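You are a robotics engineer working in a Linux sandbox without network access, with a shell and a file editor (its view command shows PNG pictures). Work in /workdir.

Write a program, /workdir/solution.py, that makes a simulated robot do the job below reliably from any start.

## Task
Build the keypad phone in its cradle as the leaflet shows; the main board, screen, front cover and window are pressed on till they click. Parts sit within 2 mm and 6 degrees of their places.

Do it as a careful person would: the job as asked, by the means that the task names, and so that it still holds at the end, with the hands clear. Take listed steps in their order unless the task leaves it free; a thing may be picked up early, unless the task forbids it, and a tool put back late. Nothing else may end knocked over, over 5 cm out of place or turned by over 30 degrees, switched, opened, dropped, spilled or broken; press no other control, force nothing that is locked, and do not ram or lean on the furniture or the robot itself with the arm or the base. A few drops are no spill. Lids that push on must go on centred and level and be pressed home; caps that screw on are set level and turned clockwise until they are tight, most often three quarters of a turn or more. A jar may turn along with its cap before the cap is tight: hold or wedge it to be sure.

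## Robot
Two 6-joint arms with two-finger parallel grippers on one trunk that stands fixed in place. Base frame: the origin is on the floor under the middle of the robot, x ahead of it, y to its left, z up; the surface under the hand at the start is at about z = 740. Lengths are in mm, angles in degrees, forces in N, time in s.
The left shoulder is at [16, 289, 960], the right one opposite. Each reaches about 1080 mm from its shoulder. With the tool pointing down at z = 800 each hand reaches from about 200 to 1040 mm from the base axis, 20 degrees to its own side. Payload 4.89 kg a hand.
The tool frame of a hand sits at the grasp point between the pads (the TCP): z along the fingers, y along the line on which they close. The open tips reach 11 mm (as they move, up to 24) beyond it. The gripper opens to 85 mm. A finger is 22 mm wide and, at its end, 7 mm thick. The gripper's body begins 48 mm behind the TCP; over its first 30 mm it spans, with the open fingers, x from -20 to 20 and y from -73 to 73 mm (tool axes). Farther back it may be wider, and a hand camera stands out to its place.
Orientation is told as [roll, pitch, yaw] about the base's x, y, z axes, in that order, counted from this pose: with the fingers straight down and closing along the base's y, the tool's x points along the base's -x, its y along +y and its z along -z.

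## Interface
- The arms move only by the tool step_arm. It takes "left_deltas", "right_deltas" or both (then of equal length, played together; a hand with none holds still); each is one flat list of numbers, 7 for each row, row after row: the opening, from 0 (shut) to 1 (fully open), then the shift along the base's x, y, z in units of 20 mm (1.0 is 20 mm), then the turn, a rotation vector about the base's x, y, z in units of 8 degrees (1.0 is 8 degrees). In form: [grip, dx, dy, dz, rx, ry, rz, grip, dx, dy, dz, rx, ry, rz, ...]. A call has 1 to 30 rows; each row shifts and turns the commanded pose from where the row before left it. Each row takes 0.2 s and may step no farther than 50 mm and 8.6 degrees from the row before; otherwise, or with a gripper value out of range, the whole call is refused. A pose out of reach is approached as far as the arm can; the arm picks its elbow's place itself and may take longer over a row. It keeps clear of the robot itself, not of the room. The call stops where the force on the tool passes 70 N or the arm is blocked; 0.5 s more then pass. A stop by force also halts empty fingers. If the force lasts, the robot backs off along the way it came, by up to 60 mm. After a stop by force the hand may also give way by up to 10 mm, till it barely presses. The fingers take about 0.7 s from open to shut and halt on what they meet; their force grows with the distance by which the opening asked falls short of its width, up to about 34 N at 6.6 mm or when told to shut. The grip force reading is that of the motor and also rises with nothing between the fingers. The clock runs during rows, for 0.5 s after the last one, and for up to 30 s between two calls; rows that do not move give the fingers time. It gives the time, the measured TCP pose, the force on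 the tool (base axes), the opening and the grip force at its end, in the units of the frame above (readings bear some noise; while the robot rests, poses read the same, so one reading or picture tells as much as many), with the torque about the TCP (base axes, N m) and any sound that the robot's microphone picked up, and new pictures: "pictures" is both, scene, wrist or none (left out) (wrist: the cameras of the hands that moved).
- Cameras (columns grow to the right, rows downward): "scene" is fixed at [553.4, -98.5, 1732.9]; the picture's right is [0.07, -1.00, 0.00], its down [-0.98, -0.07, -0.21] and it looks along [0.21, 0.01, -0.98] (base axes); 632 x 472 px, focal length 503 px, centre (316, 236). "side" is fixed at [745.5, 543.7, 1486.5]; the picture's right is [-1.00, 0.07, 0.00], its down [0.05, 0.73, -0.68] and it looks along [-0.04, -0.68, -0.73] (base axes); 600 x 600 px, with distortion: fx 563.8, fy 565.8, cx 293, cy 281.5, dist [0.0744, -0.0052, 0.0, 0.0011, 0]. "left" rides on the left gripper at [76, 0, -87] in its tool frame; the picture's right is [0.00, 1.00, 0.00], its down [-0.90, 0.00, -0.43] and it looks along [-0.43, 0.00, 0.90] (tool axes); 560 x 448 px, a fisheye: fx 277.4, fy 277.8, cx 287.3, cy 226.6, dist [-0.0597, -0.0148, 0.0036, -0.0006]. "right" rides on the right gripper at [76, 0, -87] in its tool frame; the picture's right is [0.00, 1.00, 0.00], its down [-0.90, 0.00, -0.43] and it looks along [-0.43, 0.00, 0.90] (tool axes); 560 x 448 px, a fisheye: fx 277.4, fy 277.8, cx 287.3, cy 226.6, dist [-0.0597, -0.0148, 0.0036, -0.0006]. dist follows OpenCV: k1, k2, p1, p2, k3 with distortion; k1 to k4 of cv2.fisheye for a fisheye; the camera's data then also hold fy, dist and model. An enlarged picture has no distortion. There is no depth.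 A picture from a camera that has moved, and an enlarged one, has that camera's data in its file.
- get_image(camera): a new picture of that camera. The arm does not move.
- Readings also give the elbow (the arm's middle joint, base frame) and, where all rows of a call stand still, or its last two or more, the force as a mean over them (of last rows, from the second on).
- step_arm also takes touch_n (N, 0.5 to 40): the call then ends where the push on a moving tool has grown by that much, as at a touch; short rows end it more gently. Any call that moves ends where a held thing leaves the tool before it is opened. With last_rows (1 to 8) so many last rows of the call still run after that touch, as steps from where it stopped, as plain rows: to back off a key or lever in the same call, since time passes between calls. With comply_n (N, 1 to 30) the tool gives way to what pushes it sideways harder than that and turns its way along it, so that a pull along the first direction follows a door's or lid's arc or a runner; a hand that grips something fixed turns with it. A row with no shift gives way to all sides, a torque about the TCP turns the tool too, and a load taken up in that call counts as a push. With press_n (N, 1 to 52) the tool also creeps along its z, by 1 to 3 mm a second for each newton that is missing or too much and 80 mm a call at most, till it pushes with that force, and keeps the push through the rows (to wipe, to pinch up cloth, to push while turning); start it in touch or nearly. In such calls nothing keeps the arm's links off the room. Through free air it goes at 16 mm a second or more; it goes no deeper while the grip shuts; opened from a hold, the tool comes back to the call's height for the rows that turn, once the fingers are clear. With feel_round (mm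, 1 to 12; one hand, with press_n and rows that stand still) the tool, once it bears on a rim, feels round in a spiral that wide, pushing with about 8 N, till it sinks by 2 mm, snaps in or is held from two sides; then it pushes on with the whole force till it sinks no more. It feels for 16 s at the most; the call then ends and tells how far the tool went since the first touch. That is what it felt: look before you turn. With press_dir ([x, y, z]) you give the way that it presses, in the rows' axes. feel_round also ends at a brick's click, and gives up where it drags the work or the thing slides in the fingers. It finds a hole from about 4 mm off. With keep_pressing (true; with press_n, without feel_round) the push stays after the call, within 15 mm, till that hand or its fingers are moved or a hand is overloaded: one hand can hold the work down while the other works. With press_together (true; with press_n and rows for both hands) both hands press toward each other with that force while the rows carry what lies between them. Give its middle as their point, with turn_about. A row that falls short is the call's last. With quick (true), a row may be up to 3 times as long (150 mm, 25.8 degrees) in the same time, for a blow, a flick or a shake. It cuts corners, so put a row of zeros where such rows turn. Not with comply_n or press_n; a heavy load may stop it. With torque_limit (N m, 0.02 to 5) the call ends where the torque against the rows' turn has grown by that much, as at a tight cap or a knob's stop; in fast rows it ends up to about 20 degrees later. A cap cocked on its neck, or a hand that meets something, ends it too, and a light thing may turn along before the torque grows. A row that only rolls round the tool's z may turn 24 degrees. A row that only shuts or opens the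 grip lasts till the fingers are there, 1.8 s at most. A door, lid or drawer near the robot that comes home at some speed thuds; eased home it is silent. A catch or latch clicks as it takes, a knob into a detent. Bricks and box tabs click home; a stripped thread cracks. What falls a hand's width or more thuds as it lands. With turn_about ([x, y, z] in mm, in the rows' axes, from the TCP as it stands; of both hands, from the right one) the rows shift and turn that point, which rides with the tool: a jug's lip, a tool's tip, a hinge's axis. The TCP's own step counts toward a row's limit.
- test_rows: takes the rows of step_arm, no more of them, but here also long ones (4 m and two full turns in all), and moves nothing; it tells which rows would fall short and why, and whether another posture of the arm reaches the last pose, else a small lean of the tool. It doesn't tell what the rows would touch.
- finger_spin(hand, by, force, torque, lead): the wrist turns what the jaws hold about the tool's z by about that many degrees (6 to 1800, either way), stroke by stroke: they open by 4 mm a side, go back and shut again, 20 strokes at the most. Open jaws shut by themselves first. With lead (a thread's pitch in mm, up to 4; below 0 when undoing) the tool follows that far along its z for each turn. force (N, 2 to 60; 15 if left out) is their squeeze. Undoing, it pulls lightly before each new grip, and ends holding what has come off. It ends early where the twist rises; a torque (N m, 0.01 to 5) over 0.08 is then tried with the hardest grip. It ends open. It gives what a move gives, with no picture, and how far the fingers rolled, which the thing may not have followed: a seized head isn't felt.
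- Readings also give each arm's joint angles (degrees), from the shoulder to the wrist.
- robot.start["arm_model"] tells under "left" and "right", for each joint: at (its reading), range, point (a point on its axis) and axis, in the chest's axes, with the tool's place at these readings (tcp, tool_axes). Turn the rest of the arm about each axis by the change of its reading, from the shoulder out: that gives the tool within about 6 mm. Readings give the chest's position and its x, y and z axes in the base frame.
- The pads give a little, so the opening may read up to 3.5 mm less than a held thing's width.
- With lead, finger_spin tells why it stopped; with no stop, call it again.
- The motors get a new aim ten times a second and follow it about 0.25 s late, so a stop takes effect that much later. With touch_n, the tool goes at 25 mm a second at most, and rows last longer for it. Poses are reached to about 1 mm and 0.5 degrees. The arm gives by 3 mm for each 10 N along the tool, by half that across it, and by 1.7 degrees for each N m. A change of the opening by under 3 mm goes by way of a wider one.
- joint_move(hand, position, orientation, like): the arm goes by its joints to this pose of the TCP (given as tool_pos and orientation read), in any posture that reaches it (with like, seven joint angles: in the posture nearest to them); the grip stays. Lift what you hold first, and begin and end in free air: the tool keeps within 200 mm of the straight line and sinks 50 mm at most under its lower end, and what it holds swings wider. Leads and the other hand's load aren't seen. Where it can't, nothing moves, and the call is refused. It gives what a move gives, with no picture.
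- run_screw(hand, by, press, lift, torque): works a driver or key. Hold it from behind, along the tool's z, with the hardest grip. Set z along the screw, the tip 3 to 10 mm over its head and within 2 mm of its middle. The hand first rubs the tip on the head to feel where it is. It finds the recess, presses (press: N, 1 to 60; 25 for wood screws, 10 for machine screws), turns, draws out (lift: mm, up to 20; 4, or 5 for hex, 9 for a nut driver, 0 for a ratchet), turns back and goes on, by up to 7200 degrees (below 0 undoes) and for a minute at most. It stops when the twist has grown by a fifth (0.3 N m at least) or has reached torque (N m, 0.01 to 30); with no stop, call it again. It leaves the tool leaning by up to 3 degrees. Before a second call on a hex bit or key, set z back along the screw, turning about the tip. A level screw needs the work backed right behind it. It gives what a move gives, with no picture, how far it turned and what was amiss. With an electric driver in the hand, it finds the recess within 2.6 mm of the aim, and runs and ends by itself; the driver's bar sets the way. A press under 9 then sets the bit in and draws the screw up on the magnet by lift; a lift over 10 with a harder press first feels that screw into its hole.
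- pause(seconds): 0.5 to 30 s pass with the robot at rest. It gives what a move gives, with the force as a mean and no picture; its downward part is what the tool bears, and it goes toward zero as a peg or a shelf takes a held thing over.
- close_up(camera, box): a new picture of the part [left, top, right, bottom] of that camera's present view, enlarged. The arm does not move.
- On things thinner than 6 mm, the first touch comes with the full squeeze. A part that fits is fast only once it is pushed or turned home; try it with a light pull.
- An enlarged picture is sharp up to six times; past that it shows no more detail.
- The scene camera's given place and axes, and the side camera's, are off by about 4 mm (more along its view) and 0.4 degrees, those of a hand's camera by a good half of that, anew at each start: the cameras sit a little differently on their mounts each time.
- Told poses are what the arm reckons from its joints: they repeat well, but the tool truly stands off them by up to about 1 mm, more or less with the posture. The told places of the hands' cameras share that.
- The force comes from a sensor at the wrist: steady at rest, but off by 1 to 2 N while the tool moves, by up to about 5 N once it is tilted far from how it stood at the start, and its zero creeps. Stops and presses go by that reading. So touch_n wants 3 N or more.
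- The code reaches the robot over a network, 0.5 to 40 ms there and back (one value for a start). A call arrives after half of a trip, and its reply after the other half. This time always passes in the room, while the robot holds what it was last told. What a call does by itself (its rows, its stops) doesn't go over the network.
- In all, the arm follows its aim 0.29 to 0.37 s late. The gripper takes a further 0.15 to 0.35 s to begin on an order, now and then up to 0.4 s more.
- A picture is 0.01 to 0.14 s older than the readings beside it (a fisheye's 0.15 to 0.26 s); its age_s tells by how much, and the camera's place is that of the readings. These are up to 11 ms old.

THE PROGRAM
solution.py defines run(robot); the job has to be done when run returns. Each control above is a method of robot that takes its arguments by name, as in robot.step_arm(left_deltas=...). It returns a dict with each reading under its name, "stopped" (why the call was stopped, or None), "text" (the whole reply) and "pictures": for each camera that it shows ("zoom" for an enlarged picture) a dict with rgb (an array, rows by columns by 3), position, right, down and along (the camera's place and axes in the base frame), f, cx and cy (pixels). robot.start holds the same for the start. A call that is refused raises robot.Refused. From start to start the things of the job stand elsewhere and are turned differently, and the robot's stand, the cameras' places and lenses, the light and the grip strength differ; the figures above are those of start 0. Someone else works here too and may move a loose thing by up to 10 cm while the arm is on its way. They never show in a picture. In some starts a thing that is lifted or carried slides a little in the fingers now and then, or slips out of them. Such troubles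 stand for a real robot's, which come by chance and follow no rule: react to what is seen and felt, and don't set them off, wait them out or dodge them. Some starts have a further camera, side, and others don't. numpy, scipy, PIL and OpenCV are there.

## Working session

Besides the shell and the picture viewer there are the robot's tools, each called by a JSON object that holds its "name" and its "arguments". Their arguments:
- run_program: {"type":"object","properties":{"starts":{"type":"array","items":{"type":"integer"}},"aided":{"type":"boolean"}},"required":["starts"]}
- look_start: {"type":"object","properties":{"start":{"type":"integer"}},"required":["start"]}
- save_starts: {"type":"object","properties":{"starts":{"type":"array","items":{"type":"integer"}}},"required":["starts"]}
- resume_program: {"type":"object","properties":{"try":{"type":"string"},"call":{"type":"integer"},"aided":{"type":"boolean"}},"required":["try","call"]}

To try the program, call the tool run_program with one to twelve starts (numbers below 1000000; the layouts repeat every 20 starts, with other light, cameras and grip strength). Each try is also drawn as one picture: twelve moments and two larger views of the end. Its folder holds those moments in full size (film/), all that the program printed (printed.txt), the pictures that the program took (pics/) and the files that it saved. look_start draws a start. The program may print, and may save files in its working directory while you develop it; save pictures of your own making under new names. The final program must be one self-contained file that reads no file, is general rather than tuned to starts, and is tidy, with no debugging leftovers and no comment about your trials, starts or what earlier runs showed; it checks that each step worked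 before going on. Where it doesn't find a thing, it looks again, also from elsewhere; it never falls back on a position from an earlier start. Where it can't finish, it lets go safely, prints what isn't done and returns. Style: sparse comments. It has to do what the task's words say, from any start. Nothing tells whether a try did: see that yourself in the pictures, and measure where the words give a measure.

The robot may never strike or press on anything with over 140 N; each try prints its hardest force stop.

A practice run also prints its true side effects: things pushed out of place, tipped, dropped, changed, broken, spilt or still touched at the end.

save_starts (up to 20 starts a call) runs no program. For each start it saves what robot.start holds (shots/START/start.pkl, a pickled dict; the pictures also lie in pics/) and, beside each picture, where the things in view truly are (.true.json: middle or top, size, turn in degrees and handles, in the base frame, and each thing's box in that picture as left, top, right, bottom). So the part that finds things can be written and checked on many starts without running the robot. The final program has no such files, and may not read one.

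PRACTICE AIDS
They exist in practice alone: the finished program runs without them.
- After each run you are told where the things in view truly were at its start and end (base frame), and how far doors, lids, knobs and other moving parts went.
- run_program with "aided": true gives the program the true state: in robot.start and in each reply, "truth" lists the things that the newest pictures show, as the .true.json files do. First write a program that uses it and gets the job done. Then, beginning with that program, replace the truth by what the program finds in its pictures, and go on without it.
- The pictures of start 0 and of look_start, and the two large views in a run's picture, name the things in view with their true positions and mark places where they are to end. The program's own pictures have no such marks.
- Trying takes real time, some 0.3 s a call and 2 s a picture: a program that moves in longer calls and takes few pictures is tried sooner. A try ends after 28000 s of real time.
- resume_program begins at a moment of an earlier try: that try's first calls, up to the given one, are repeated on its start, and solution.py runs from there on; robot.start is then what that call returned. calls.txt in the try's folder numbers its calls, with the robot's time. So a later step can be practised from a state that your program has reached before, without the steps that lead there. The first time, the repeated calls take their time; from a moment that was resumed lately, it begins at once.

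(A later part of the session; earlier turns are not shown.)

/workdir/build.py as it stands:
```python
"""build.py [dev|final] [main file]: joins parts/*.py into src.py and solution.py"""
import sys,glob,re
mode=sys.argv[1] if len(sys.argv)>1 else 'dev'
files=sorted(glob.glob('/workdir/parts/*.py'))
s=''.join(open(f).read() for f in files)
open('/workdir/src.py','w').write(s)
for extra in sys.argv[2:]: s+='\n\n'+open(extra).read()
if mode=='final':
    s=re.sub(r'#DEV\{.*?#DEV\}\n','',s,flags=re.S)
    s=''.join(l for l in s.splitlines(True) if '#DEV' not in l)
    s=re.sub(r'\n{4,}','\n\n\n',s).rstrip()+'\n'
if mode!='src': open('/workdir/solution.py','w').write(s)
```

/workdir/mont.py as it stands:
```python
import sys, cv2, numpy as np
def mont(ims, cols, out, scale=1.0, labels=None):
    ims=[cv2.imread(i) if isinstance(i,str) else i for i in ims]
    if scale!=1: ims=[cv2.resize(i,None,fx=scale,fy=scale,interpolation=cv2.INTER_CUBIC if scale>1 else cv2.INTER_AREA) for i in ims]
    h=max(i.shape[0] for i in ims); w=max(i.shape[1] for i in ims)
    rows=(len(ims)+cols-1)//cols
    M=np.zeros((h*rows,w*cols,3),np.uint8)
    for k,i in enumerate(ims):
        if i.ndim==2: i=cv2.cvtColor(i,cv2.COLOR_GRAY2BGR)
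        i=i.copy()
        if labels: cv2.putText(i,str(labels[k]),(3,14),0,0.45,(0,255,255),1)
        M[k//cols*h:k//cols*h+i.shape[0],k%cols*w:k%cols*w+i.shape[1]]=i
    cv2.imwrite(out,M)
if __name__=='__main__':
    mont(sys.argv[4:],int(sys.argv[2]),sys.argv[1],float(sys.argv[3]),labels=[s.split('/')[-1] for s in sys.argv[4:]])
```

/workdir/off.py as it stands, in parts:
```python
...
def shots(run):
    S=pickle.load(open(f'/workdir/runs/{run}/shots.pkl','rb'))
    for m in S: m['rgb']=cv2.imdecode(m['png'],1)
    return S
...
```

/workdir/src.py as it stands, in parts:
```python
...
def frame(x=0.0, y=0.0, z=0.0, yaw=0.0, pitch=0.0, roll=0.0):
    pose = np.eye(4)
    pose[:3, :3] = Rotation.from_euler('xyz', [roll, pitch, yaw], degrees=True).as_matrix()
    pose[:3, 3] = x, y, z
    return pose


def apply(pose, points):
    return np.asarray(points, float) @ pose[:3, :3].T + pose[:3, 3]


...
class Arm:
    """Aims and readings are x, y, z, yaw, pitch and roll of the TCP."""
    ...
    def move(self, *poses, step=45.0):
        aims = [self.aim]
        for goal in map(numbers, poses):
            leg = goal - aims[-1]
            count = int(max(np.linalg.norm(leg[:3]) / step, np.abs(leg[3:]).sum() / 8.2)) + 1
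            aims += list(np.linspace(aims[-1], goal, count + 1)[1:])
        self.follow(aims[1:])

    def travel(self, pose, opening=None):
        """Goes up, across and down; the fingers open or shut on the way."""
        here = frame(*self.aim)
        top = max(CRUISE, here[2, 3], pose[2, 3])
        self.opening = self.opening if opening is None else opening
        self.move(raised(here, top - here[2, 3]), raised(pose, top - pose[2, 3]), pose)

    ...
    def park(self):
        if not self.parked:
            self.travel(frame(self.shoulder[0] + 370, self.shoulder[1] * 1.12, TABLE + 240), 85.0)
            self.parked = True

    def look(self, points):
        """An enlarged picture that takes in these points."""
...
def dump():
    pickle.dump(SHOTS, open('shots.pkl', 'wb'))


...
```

```bash
cd /workdir; grep -v -e '^      #' -e picture runs/017*/log.txt | cut -c1-220 | head -150
```

```text
  seen cradle [1.   0.99 0.99 0.99] [688.22  11.84 752.4  -89.86]
  seen back shell [0.88 0.36 0.29 0.24] [582.22  44.58 741.08 -38.53]
  seen battery [0.94 0.34 0.3  0.27] [721.99 245.82 747.75 -97.02]
  seen main board [0.94 0.13 0.12 0.03] [550.44 268.5  750.27 -96.84]
  seen screen [0.99 0.59 0.   0.  ] [ 738.96 -205.65  747.84 -106.03]
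  seen call keypad [0.8  0.46 0.28 0.1 ] [ 718.65 -271.65  747.06 -106.25]
  seen number keypad [0.61 0.42 0.25 0.21] [ 671.07 -177.07  747.58 -106.2 ]
  seen front cover [0.97 0.49 0.26 0.06] [ 579.99 -188.48  744.05 -106.03]
  seen window [0.77 0.48 0.45 0.34] [ 652.38 -240.09  745.13 -106.06]
  locate cradle 1.0 [691.99  11.53 753.5  -89.89   0.     0.  ] moved [ 0.32  3.76  1.1  -0.03]
  locate cradle 0.99 [689.18   8.13 753.25 -89.91  -0.    -0.  ] moved [ 3.39 -2.81 -0.25 -0.02]
  locate cradle 1.0 [688.55  11.67 752.79 -89.83   0.     0.  ] moved [-3.54 -0.63 -0.46  0.08]
  locate cradle 0.99 [688.44  11.21 752.86 -89.86   0.    -0.  ] moved [ 0.46 -0.1   0.06 -0.02]
CAL left cradle mount [ 1.96 -1.02 -1.04  0.55 -0.01 -0.26] pose [690.52   9.83 751.82 -89.31  -0.06   0.01] median 0.096
  locate cradle 0.99 [692.42   9.78 751.66 -89.98  -0.     0.  ] moved [ 0.07  1.9  -0.16 -0.67]
  locate cradle 0.99 [687.79   9.4  751.65 -89.97  -0.    -0.  ] moved [ 0.38 -4.63 -0.    0.  ]
  locate cradle 0.99 [690.28  11.45 751.14 -89.93  -0.     0.  ] moved [-2.05  2.49 -0.52  0.04]
  locate cradle 0.99 [689.36  11.81 751.33 -89.94  -0.     0.  ] moved [-0.36 -0.91  0.19 -0.01]
CAL right cradle mount [ 1.91 -3.33 -0.11  0.66  0.51  0.23] pose [690.04   9.57 750.82 -89.31   0.01  -0.04] median 0.094
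PART back shell
  locate back shell 0.63 [585.87  43.88 740.45 -40.13  -0.    -0.  ] moved [ 3.3   1.73 -0.63 -1.59]
  felt -0.53 pose [586.11  43.43 739.92 -40.06  -0.    -0.  ] 0.49
  held [ -0.36   0.53 -22.08  -0.06  -0.1    0.1 ] w 50.0
  in hand 0.71 0.52 [-0.45  1.24  0.    0.36 -1.26  1.38]
  phone: cradle 1.0 [ 0.69  1.15  0.12 -0.02  0.02 -0.  ]
  correction [ 1.12  0.05  0.02 -0.71  1.11 -1.38]
  DOWN back shell True [-0.01  0.3  -0.02  0.01 -0.01  0.18] tips 1.26 F [-0.5  0.2  0.9]
  TAP back shell -0.01
  phone: cradle 1.0 [ 0.03  0.64  0.11 -0.06  0.02  0.  ]
  INSPECT back shell 0.83 0.81 [ 0.33 -0.13  0.08  0.29 -1.   -0.95]
PART battery
  locate battery 0.91 [723.62 245.15 750.83 -96.36  -0.     0.  ] moved [0.47 1.71 3.09 0.65]
  felt 0.08 pose [723.63 245.12 750.92 -96.39  -0.     0.  ] 0.64
  held [   0.1    -0.22  -26.78 -179.89    0.1     0.  ] w 31.6
  in hand 0.03 0.29 [ 6.93 -2.91 -0.17 -0.32 -0.7  -0.11]
```

```bash
cd /workdir && sed -n '/PART back/,$p' runs/017*/log.txt | cut -c1-200 | grep -e '#' -e picture; cat > show.py <<'E'
"""show.py run i j k ...: montage of kept pictures"""
from off import *
import glob
S=shots(glob.glob(f'runs/{sys.argv[1]}*')[0][5:]); I=[int(a) for a in sys.argv[2:]]
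mont([S[i]['rgb'][:,:,::-1] for i in I],min(3,len(I)) if len(I)<7 else 4,'v/a.png',.9 if len(I)<7 else .7,[f"{i} {S[i]['tag']}" for i in I])
E
python3 show.py 017 16 17 18 19 20 21
```

```text
      #43 r t=117.3 n=21 at [ 429.7 -470.9  980.4   -0.1    0.1    0. ] err [-0.4 -0.4  0.4 -0.1  0.1  0. ] F [ 0.6  0.1 -0.2] o=85.0 w=85.3 g=0.1   
      #44 l t=121.9 n=18 at [613.5  19.4 805.9 -38.5   0.3  -0.2] err [ 0.  -0.2 -0.1  0.   0.3 -0.2] F [ 0.1  0.3 -0.1] o=60.0 w=60.5 g=0.0   
    [picture 16 locate back shell box [161, 30, 421, 282] f 402.6]
      #46 l t=124.6 n=6 at [576.5  51.9 774.7 -40.2   0.2  -0.2] err [-0.2  0.3 -0.3 -0.1  0.2 -0.2] F [ 0.3 -0.1  0.2] o=0.0 w=0.0 g=24.2   
      #47 l t=127.6 n=22 at [576.6  51.7 765.4 -40.2   0.2  -0.2] err [-0.1  0.1 10.5 -0.1  0.1 -0.1] F [-0.3  0.   0.5] o=0.0 w=0.0 g=21.8 {'touch_n': 3.0} stopped in row 12 (left hand): the force on
      #48 l t=128.9 n=4 at [576.5  52.1 773.  -40.2   0.2  -0.2] err [-0.2  0.5 -0.4 -0.1  0.1 -0.1] F [ 0.   0.2 -0.7] o=0.0 w=0.0 g=23.5   
      #49 l t=130.6 n=5 at [586.   42.8 772.  -40.2   0.2  -0.2] err [-0.2 -0.6  0.2 -0.2  0.2 -0.2] F [-0.3  0.6  0.3] o=59.0 w=59.1 g=0.0   
      #50 l t=132.3 n=6 at [586.   42.8 762.1 -40.2   0.2  -0.2] err [-0.1 -0.5  0.  -0.1  0.2 -0.2] F [-0.2  0.3  0.3] o=59.0 w=59.1 g=0.1 {'touch_n': 3.0}  
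      #51 l t=134.3 n=3 at [586.1  42.8 762.  -40.    0.1  -0.1] err [-0.  -0.5 -0.1  0.1  0.1 -0.1] F [-0.1  0.1  0.5] o=47.0 w=50.0 g=7.2   
      #52 l t=135.9 n=5 at [586.3  43.  773.9 -40.    0.1  -0.1] err [ 0.2 -0.3 -0.2  0.1  0.1 -0.1] F [-0.4  0.  -0.7] o=47.0 w=50.0 g=7.1   
      #53 l t=138.7 n=11 at [690.9   9.  782.  -89.    0.1   0. ] err [ 0.3 -0.5  0.1  0.4  0.2  0. ] F [-0.2  0.2 -0.1] o=47.0 w=50.0 g=6.6   
    [picture 17 place back shell box [150, 110, 425, 361] f 448.7]
    [picture 18 place back shell box [197, 90, 381, 358] f 496.3]
      #56 l t=140.8 n=7 at [691.2   7.7 781.8 -89.5   1.2  -1.3] err [ 0.2 -0.2 -0.2  0.2 -0.   0.1] F [0.  0.1 0.3] o=47.0 w=50.0 g=7.2   
      #57 l t=142.8 n=7 at [691.1   7.9 782.  -89.7   1.2  -1.3] err [ 0.1 -0.  -0.1 -0.  -0.   0.1] F [-0.4 -0.3 -0.2] o=47.0 w=50.0 g=7.3   
      #58 l t=145.6 n=12 at [691.2   7.9 774.  -89.7   1.2  -1.2] err [ 0.2 -0.   2.  -0.  -0.   0.2] F [-0.5  0.2  0.9] o=47.0 w=50.0 g=7.2 {'touch_n': 3.0} stopped in row 11 (left hand): the force o
      #59 l t=146.8 n=3 at [691.2   7.9 774.  -89.7   1.2  -1.3] err [ 0.2 -0.   0.  -0.  -0.   0.1] F [0.  0.3 0. ] o=52.5 w=52.4 g=0.0   
      #60 l t=148.4 n=5 at [691.    7.9 788.1 -89.7   1.2  -1.3] err [-0.  -0.   0.1 -0.  -0.   0.1] F [-0.4  0.2 -0.8] o=52.5 w=52.9 g=0.0   
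      #61 l t=150.0 n=5 at [691.3  21.3 785.8 -89.7   0.   -0.1] err [-0.2  0.1 -0.6 -0.  -0.  -0.1] F [ 0.3 -0.5  0.4] o=0.0 w=0.0 g=25.3   
      #62 l t=153.1 n=22 at [691.5  21.1 777.4 -89.7   0.   -0.1] err [ 0.  -0.1 11.1 -0.  -0.  -0.1] F [-0.1 -0.3  0.4] o=0.0 w=0.0 g=21.9 {'touch_n': 3.0} stopped in row 13 (left hand): the force on
      #63 l t=154.4 n=4 at [691.3  21.  784.8 -89.7   0.   -0.1] err [-0.2 -0.2 -0.6 -0.  -0.  -0.1] F [-0.5  0.4 -0.3] o=0.0 w=0.0 g=25.6   
      #64 l t=156.0 n=5 at [691.1 -15.2 805.8 -89.7   0.1   0.1] err [ 0.4  0.  -0.2 -0.   0.1  0.1] F [-0.2  0.   0. ] o=85.0 w=85.3 g=0.1   
    [picture 19 inspect back shell box [209, 48, 365, 310] f 492.0]
      #66 l t=162.3 n=26 at [726.4 285.4 805.9  83.    0.2   0. ] err [-0.4 -0.1 -0.1 -0.   0.2 -0. ] F [ 0.  -0.5 -0.4] o=60.0 w=60.5 g=0.1   
    [picture 20 locate battery box [204, 82, 373, 246] f 779.3]
      #68 l t=164.9 n=5 at [724.  245.  788.8  83.5   0.1   0. ] err [ 0.3 -0.2  0.  -0.1  0.1 -0. ] F [-0.4  0.2  0.5] o=0.0 w=0.0 g=25.1   
      #69 l t=167.9 n=22 at [723.1 245.1 779.9  83.5   0.1   0.1] err [-0.6 -0.1 11.1 -0.1  0.1  0.1] F [-0.1  0.   0.8] o=0.0 w=0.0 g=24.5 {'touch_n': 3.0} stopped in row 12 (left hand): the force on
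      #70 l t=169.2 n=4 at [723.5 245.  787.5  83.5   0.1   0. ] err [-0.2 -0.2 -0.4 -0.1  0.1 -0. ] F [-0.2  0.1 -0.5] o=0.0 w=0.0 g=25.0   
      #71 l t=170.6 n=4 at [723.4 245.1 786.1  83.5   0.1   0. ] err [-0.2 -0.  -0.3 -0.1  0.1 -0. ] F [-0.3  0.3  0.3] o=43.0 w=43.2 g=0.2   
      #72 l t=172.4 n=6 at [723.3 245.  777.4  83.5   0.1   0.1] err [-0.3 -0.1 -0.  -0.1  0.1  0.1] F [ 0.1 -0.2  0.3] o=43.0 w=43.2 g=0.0 {'touch_n': 3.0}  
      #73 l t=174.0 n=3 at [723.4 245.1 777.7  83.5   0.1   0. ] err [-0.2 -0.   0.3 -0.1  0.1 -0. ] F [0.7 0.  0.6] o=31.0 w=31.6 g=0.7   
      #74 l t=175.6 n=5 at [723.4 245.  789.1  83.5   0.1   0.1] err [-0.2 -0.1 -0.3 -0.1  0.1  0.1] F [ 0.   0.5 -0.6] o=31.0 w=31.3 g=0.1   
      #75 l t=178.0 n=9 at [690.3  31.8 788.3  90.9   0.9   1.2] err [-0.3  0.2  0.5 -0.1 -0.2  0.3] F [-0.2  0.3  0. ] o=31.0 w=31.3 g=0.0   
    [picture 21 place battery box [210, 186, 366, 322] f 915.9]
      #77 l t=182.7 n=20 at [430.  470.2 980.2   0.2  -0.1   0.1] err [-0.1 -0.   0.2  0.2 -0.1  0.1] F [ 0.  -0.5  0.2] o=85.0 w=84.8 g=0.1   
```

View /workdir/v/a.png

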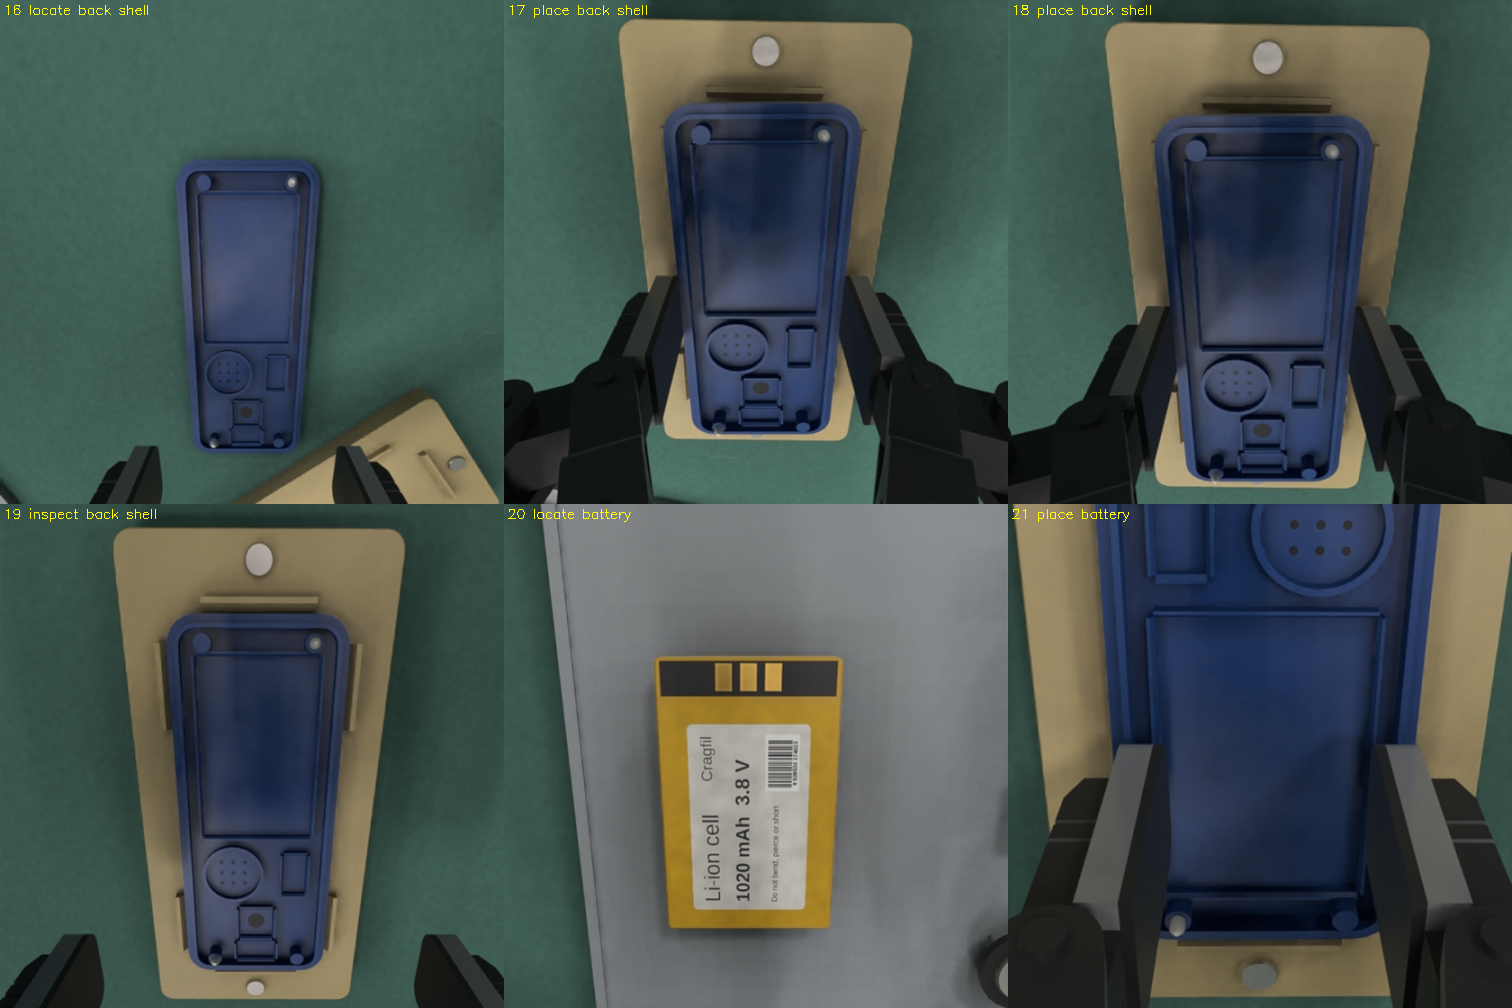

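```bash
cd /workdir && cat > x_move.py <<'E'
def run(robot):
    L,R=Arm(robot,'left'),Arm(robot,'right')
    try:
        R.park(); L.travel(frame(690,9,900,-90),30.)
        L.look(apply(L.pose,[(-12,-25,-25),(-12,25,-25),(12,25,-25),(12,-25,-25),(-12,20,-10)]))
        L.look(apply(L.pose,[(-11,17,-22),(-11,18,-22)]))
        L.travel(frame(600,60,900,-90),30.)
        R.opening=85.; R.move(frame(600,-250,1000,0),frame(600,-200,930,90),frame(600,-130,880,90,-55,0))
        R.look(apply(L.pose,[(-11,-22,-24),(-11,22,-24),(11,22,-10)]))
        R.look(apply(L.pose,[(11,16,-24),(11,20,-20)]))
    finally: dump()
E
python3 build.py dev x_move.py
```

```text
(no output)
```

{"name": "run_program", "arguments": {"starts": [3]}}

```text
start 3: the program ran to its end; ended at 16 s after 8 calls; force stops 0; side effects: none; picture: runs/018_start3/film.png
truly, at the start (base frame, mm): back shell middle [584.0, 42.0, 745.0], turned -39.0 degrees; slim battery middle [723.0, 245.0, 754.0], turned -97.0 degrees; round loudspeaker middle [669.0, 290.0, 754.0], turned -97.0 degrees; vibration motor middle [664.0, 252.0, 754.0], turned -97.0 degrees; square camera middle [659.0, 212.0, 754.0], turned -97.0 degrees; torch lamp middle [619.0, 296.0, 754.0], turned -97.0 degrees; earpiece middle [614.0, 258.0, 753.0], turned -97.0 degrees; microphone middle [609.0, 218.0, 753.0], turned -97.0 degrees; number keypad middle [668.0, -177.0, 754.0], turned -106.0 degrees; call keypad middle [719.0, -273.0, 754.0], turned -106.0 degrees; main board middle [552.0, 266.0, 752.0], turned -97.0 degrees; small screen middle [738.0, -206.0, 753.0], turned -106.0 degrees; front cover middle [579.0, -189.0, 749.0], turned -106.0 degrees; screen window middle [649.0, -243.0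, 752.0], turned -106.0 degrees; fascia parts board middle [649.0, -209.0, 745.0], turned -106.0 degrees; charge display middle [655.0, 435.0, 754.0], turned -90.0 degrees
truly, at the end (base frame, mm): back shell middle [584.0, 42.0, 745.0], turned -39.0 degrees; slim battery middle [723.0, 245.0, 754.0], turned -97.0 degrees; round loudspeaker middle [669.0, 290.0, 754.0], turned -97.0 degrees; vibration motor middle [664.0, 252.0, 754.0], turned -97.0 degrees; square camera middle [659.0, 212.0, 754.0], turned -97.0 degrees; torch lamp middle [619.0, 296.0, 754.0], turned -97.0 degrees; earpiece middle [614.0, 258.0, 753.0], turned -97.0 degrees; number keypad middle [668.0, -177.0, 754.0], turned -106.0 degrees; call keypad middle [719.0, -273.0, 754.0], turned -106.0 degrees; main board middle [552.0, 266.0, 752.0], turned -97.0 degrees; small screen middle [738.0, -206.0, 753.0], turned -106.0 degrees; front cover middle [579.0, -189.0, 749.0], turned -106.0 degrees; screen window middle [649.0, -243.0, 752.0], turned -106.0 degrees; fascia parts board middle [649.0, -209.0, 745.0], turned -106.0 degrees; small parts board middle [636.0, 255.0, 745.0], turned -97.0 degrees; keypad phone leaflet middle [915.0, -107.0, 873.0], turned -92.0 degrees
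```

```bash
cd /workdir && python3 -c "
from off import *
S=shots('018_start3')
mont([(255*(m['rgb'][:,:,::-1]/255.)**.55).astype(np.uint8) for m in S],2,'v/a.png',1.1)"
```

```text
(no output)
```

View /workdir/v/a.png

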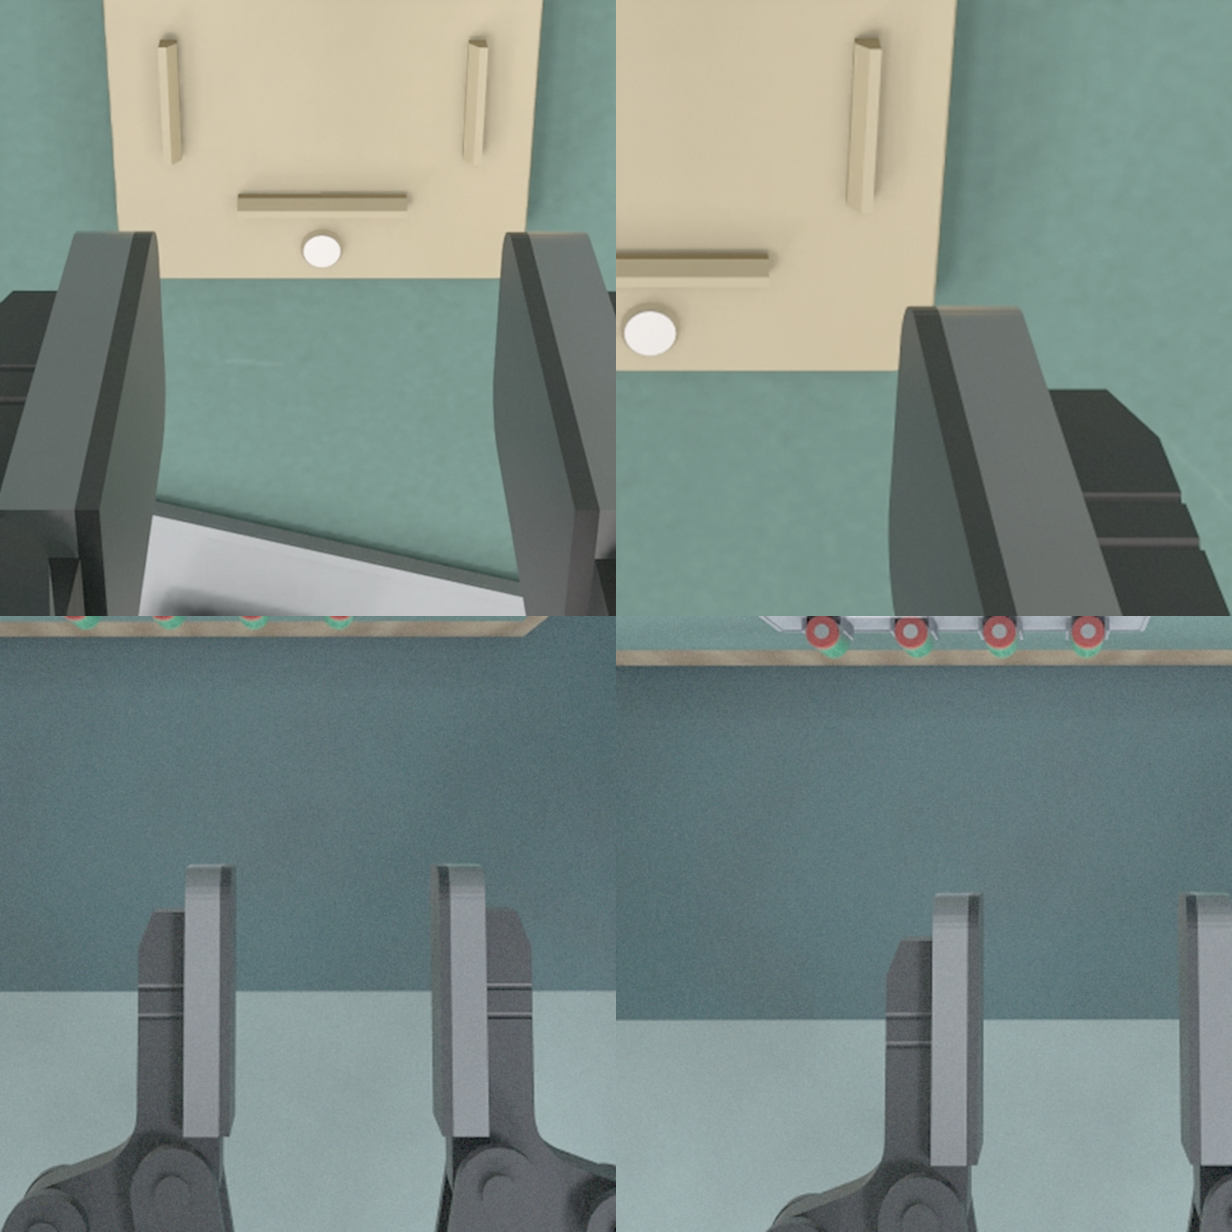

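```bash
cd /workdir && ls && wc -l parts/* && cat parts/a_geom.py parts/b_parts.py
```

```text
base0.py
build.py
cal6.pkl
dev.py
fitdev.py
m1.py
m2.py
m3.py
m4.py
m5.py
m6.py
mont.py
off.py
parts
pics
runs
shellfit.pkl
shellfit2.pkl
shots
show.py
solution.py
src.py
start0
t1.py
t2.py
t3.py
t4.py
t5.py
t6.py
t7.py
v
x_collect.py
x_move.py
   84 parts/a_geom.py
  124 parts/b_parts.py
  227 parts/c_vision.py
  180 parts/d_arm.py
  278 parts/e_job.py
  893 total
"""Builds the keypad phone in its cradle, guided by the hand cameras and by touch."""
from dataclasses import dataclass

import cv2
import numpy as np
from scipy.spatial.transform import Rotation
import pickle, time  #DEV

TABLE = 740.0
CAMERA = np.array([-76.0, 0.0, 87.0])  # in the hand frame: z up, y along the closing line


# ---------------------------------------------------------------- geometry

def frame(x=0.0, y=0.0, z=0.0, yaw=0.0, pitch=0.0, roll=0.0):
    pose = np.eye(4)
    pose[:3, :3] = Rotation.from_euler('xyz', [roll, pitch, yaw], degrees=True).as_matrix()
    pose[:3, 3] = x, y, z
    return pose


def apply(pose, points):
    return np.asarray(points, float) @ pose[:3, :3].T + pose[:3, 3]


def between(a, b):
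    return np.linalg.inv(a) @ b


def yaw_of(pose):
    return np.degrees(np.arctan2(pose[1, 0], pose[0, 0]))


def tilt_of(pose):
    return np.degrees(np.arccos(min(1.0, pose[2, 2])))


def level(pose):
    return frame(*pose[:3, 3], yaw_of(pose))


def raised(pose, height):
    return frame(z=height) @ pose


def wrap(angle, period=360.0):
    return (angle + period / 2) % period - period / 2


def tip_length(width):
    """How far the fingertips reach below the TCP at this opening."""
    return np.sqrt(57.2 ** 2 - (width / 2 - 5.5) ** 2) - 32.95


# An edge point is x, y, z, its outward normal, facing and contrast. Facing 1 counts only where
# the normal points to the camera, -1 where it points away. Contrast 1 is brighter inside.

def rect(x, y, z, length, width, radius=0.0, facing=0, contrast=0, sides='xXyY', step=None):
    step = step or np.clip(np.sqrt(length * width) / 9, 1.0, 4.0)
    points = []
    for side in sides:
        nx, ny = {'x': (-1, 0), 'X': (1, 0), 'y': (0, -1), 'Y': (0, 1)}[side]
        half = (width if nx else length) / 2 - max(radius, 0.4)
        count = max(1, round(2 * half / step))
        for t in ((np.arange(count) + 0.5) / count * 2 - 1) * half:
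            points.append([nx * length / 2 + abs(ny) * t, ny * width / 2 + abs(nx) * t, nx, ny])
    count = int(radius * 1.6 / step) if len(sides) == 4 else 0
    for angle in (np.arange(4 * count) + 0.5) * np.pi / 2 / max(count, 1):
        c, s = np.cos(angle), np.sin(angle)
        points.append([np.sign(c) * (length / 2 - radius) + radius * c,
                       np.sign(s) * (width / 2 - radius) + radius * s, c, s])
    return np.array([[x + u, y + v, z, nx, ny, facing, contrast] for u, v, nx, ny in points])


def disc(x, y, z, radius, count, facing=0, contrast=0):
    angles = np.arange(count) * 2 * np.pi / count
    return np.array([[x + radius * c, y + radius * s, z, c, s, facing, contrast]
                     for c, s in zip(np.cos(angles), np.sin(angles))])


def block(length, width, height, radius):
    return [rect(0, 0, height, length, width, radius), rect(0, 0, 0, length, width, radius, facing=1)]


# ---------------------------------------------------------------- the parts

@dataclass(eq=False)
class Part:
    """Measures are in the part's frame: x to the phone's top end, z up from its underside."""
    name: str
    size: tuple
    outline: list         # edges that show from afar
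    detail: list          # edges that show from close by
    colours: list         # x, y, z and colour of patches that tell it from other things
    host: object = None   # the part that it sits on, at seat
    seat: tuple = (0, 0, 0)
    grip: tuple = (0, 0)  # width between the fingers, height of their tips
    turn: float = 0       # 0: the fingers close along y, 90: along x
    shift: float = 0      # along x, from its middle to that of the fingers
    hover: float = 8      # height over the seat at which it is lined up
    period: float = 360   # it looks the same after this turn
    feel: tuple = None    # a flat spot at which to feel its height
    presses: tuple = ()   # where it is pressed on: x, y, z, opening and turn of the fingers

    def __post_init__(self):
        self.edges = np.concatenate(self.outline + self.detail)
        self.outline = np.concatenate(self.outline)
        self.radius = np.hypot(*self.size[:2]) / 2
        self.small = self.radius < 15
        self.feel = self.feel or (0, 0, self.size[2])

    def box(self, pose, margin=0.6):
        x, y, z = self.size
        return pose, (-x / 2 - margin, -y / 2 - margin, 0), (x / 2 + margin, y / 2 + margin, z)

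    def covers(self, pose, point, margin=0.0):
        return (np.abs(apply(np.linalg.inv(pose), point)[:2]) < np.array(self.size[:2]) / 2 + margin).all()


THIRDS = (-1, 0, 1)

CRADLE = Part(
    'cradle', (156.5, 76.2, 0), [rect(0, 0, 0, 156.5, 76.2, 5.3)],
    [disc(x, 0, 1.5, 3.4, 10) for x in (-71.3, 71.3)],
    [(x, y, 0, 'tan') for x in (-66, 0, 66) for y in (-31, 31)], period=180)
SHELL = Part(
    'back shell', (118, 50, 5.7),
    [rect(0, 0, 4.2, 118, 50, 8.1), disc(38.6, 0, 1.5, 3, 14, contrast=-1), disc(19.1, -8, 3.9, 9.3, 20)],
    [rect(0, 0, 5.7, 111.34, 43.34, 4.8), rect(0, 0, 5.7, 113.7, 45.7, 5.95), disc(19.1, -8, 3.9, 10.5, 20),
     *[disc(19.1 + 4 * i, 4 * j - 8, 1.5, 0.75, 4, contrast=-1) for i in THIRDS for j in THIRDS],
     *[disc(51.75 * i, 15 * i, 7.1, 2.33, 10) for i in (-1, 1)]],
    [(-35, 0, 1.5, 'blue'), (-10, 0, 1.5, 'blue'), (38, 13, 1.5, 'blue'), (38, -13, 1.5, 'blue')],
    CRADLE, grip=(50, 1.3), feel=(-12, 0, 1.5))
BATTERY = Part(
    'battery', (53, 34, 5),
    [*block(53, 34, 5, 1), rect(23.04, 0, 5, 6, 32.5, contrast=-1, sides='x', step=2)],
    [rect(-3.26, 0, 5, 36.6, 22.8, 1, contrast=1)],
    [(0, 14.5, 5, 'yellow'), (0, -14.5, 5, 'yellow'), (23, 11, 5, 'black'), (23, -11, 5, 'black'),
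     (23, 0, 5, 'yellow')],
    SHELL, (-21.5, 0, 1.5), (34, 3.4))
MOTOR = Part(
    'vibration motor', (14, 7, 4.76), [*block(14, 7, 4.76, 1.1), rect(0, 0, 4.76, 9.13, 4.16)], [],
    [(5.8, 0, 4.76, 'red'), (-5.8, 0, 4.76, 'red'), (0, 0, 4.76, 'grey')],
    SHELL, (19, 13, 1.5), (7, 3.3), period=180)
SPEAKER = Part(
    'loudspeaker', (18.1, 18.1, 4.7),
    [disc(0, 0, 2.86, 9.05, 28), disc(0, 0, 0, 9.05, 28, facing=1), disc(0, 0, 4.7, 5.65, 24, contrast=1)], [],
    [(7.6, 0, 2.9, 'black'), (-7.6, 0, 2.9, 'black'), (0, 7.6, 2.9, 'black'), (0, -7.6, 2.9, 'black'),
     (0, 0, 4.7, 'grey')],
    SHELL, (19.1, -8, 1.5), (11.3, 3.25), period=1)
TORCH = Part(
    'torch lamp', (6.1, 13, 4.7), [*block(6.1, 13, 4.7, 1), disc(0, 0, 4.7, 2.09, 12)], [],
    [(0, 0, 4.7, 'yellow'), (0, 4.5, 4.7, 'grey'), (0, -4.5, 4.7, 'grey')],
    SHELL, (50.8, 0, 1.5), (6.1, 3.3), turn=90, period=180)
LENS = Part(
    'camera', (11, 11, 5), [*block(11, 11, 5, 0.66), rect(0, 0, 5, 7.48, 7.48)], [],
    [(2, 2, 5, 'yellow'), (-2, -2, 5, 'yellow'), (2, -2, 5, 'yellow'), (-2, 2, 5, 'yellow')],
    SHELL, (38.6, 0, 1.5), (11, 3.6), period=90)
BOARD = Part(
    'main board', (112, 45, 2.9),
    [rect(0, 0, 1.2, 112, 45, 5.7),
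     *[disc(x, 12.04 * j, 1.2, 2.52, 6, contrast=1) for x in (-43.14, -35.62, -28.1, -20.58, -7.53) for j in THIRDS]],
    [disc(51.77 * i, -15 * i, 1.2, 1.57, 8) for i in (-1, 1)],
    [(52, 11, 1.2, 'green'), (-31.9, 6, 1.2, 'green'), (-31.9, -6, 1.2, 'green'), (-28.1, 0, 1.2, 'yellow')],
    SHELL, (0, 0, 7.1), (45, -1.0), feel=(18, 0, 1.2), presses=[(12, 0, 1.2, 0, 0)])
SCREEN = Part(
    'screen', (46, 36, 3.2),
    [*block(46, 36, 3.2, 0.6), rect(2.49, 0, 3.2, 37.47, 32.36), rect(-20.31, 0, 3.2, 5.29, 22.3, step=2)], [],
    [(-20.3, 6, 3.2, 'orange'), (-20.3, -6, 3.2, 'orange')],
    BOARD, (24.2, 0, 1.2), (36, 1.8), presses=[(0, 0, 3.2, 0, 0)])
MIC = Part(
    'microphone', (5.08, 12, 3), [*block(5.08, 12, 3, 1.6), disc(0, 0, 3, 1.54, 12, contrast=-1)], [],
    [(0, 3.8, 3, 'orange'), (0, -3.8, 3, 'orange')],
    BOARD, (-52.3, -4, 1.2), (12, 1.6), period=180)
EARPIECE = Part(
    'earpiece', (5.67, 14.1, 2.75), [*block(5.67, 14.1, 2.75, 1.6), rect(0, 0, 2.75, 2.97, 10.2, contrast=1)], [],
    [(0, 6.1, 2.75, 'black'), (0, -6.1, 2.75, 'black'), (0, 0, 2.75, 'grey')],
    BOARD, (52.1, 0, 1.2), (14.1, 1.4), shift=7.3, period=180)
CALL_KEYS = Part(
    'call keypad', (13, 40, 5.56),
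    [*block(13, 40, 2.7, 1.6), disc(0, 0, 5.56, 3.03, 14, contrast=-1),
     *[rect(0, 12.6 * j, 5.56, 10.15, 10.93 if j else 13.14, 3, step=1.7) for j in THIRDS]], [],
    [(0, 12.6, 5.56, 'green'), (0, -12.6, 5.56, 'red'), (0, 0, 5.56, 'black')],
    BOARD, (-7.7, 0, 1.2), (36.1, 3.4), shift=-3)
NUMBER_KEYS = Part(
    'number keypad', (31.7, 39.9, 5.45),
    [*block(31.7, 39.9, 2.65, 1.6),
     *[rect(0.62 + 7.33 * (i - 1.5), 12 * j, 5.45, 6.96, 11.62, 1.5, contrast=1, step=3)
       for i in range(4) for j in THIRDS]], [],
    [(x, y, 5.45, 'grey') for x in (-10, 11) for y in (-15.5, 15.5)],
    BOARD, (-32, 0, 1.2), (35.6, 3.3))
COVER = Part(
    'front cover', (118, 50, 9.2),
    [rect(0, 0, 9.2, 118, 50, 8.1), rect(-24.33, 0, 9.2, 44.6, 37, 1), rect(25.93, 0, 9.2, 37, 31.9, 1),
     rect(53.04, 0, 9.2, 1.7, 12.2, contrast=-1, step=1.5)],
    [rect(0, 0, 0, 118, 50, 8.1, facing=1)],
    [(-53, 10, 9.2, 'red'), (-53, -10, 9.2, 'red'), (53, 14, 9.2, 'red'), (53, -14, 9.2, 'red')],
    SHELL, (0, 0, 4.2), (50, 3.5), hover=13, feel=(-24, 21.7, 9.2), presses=[(0, 0, 9.9, 38, 0)])
WINDOW = Part(
    'window', (46, 40, 1.5),
    [rect(0, 0, 1.5, 46, 40, contrast=-1), rect(0, 0, 1.5, 38.56, 32.44, contrast=1)], [],
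    [(21.1, 0, 1.5, 'black'), (-21.1, 0, 1.5, 'black'), (0, 18.1, 1.5, 'black'), (0, -18.1, 1.5, 'black')],
    COVER, (25.8, 0, 9.2), (40, 0.4), period=180, presses=[(0, 0, 1.5, 0, 0)])

ORDER = [SHELL, BATTERY, MOTOR, SPEAKER, TORCH, LENS, BOARD, SCREEN, MIC, EARPIECE, CALL_KEYS, NUMBER_KEYS,
         COVER, WINDOW]
```

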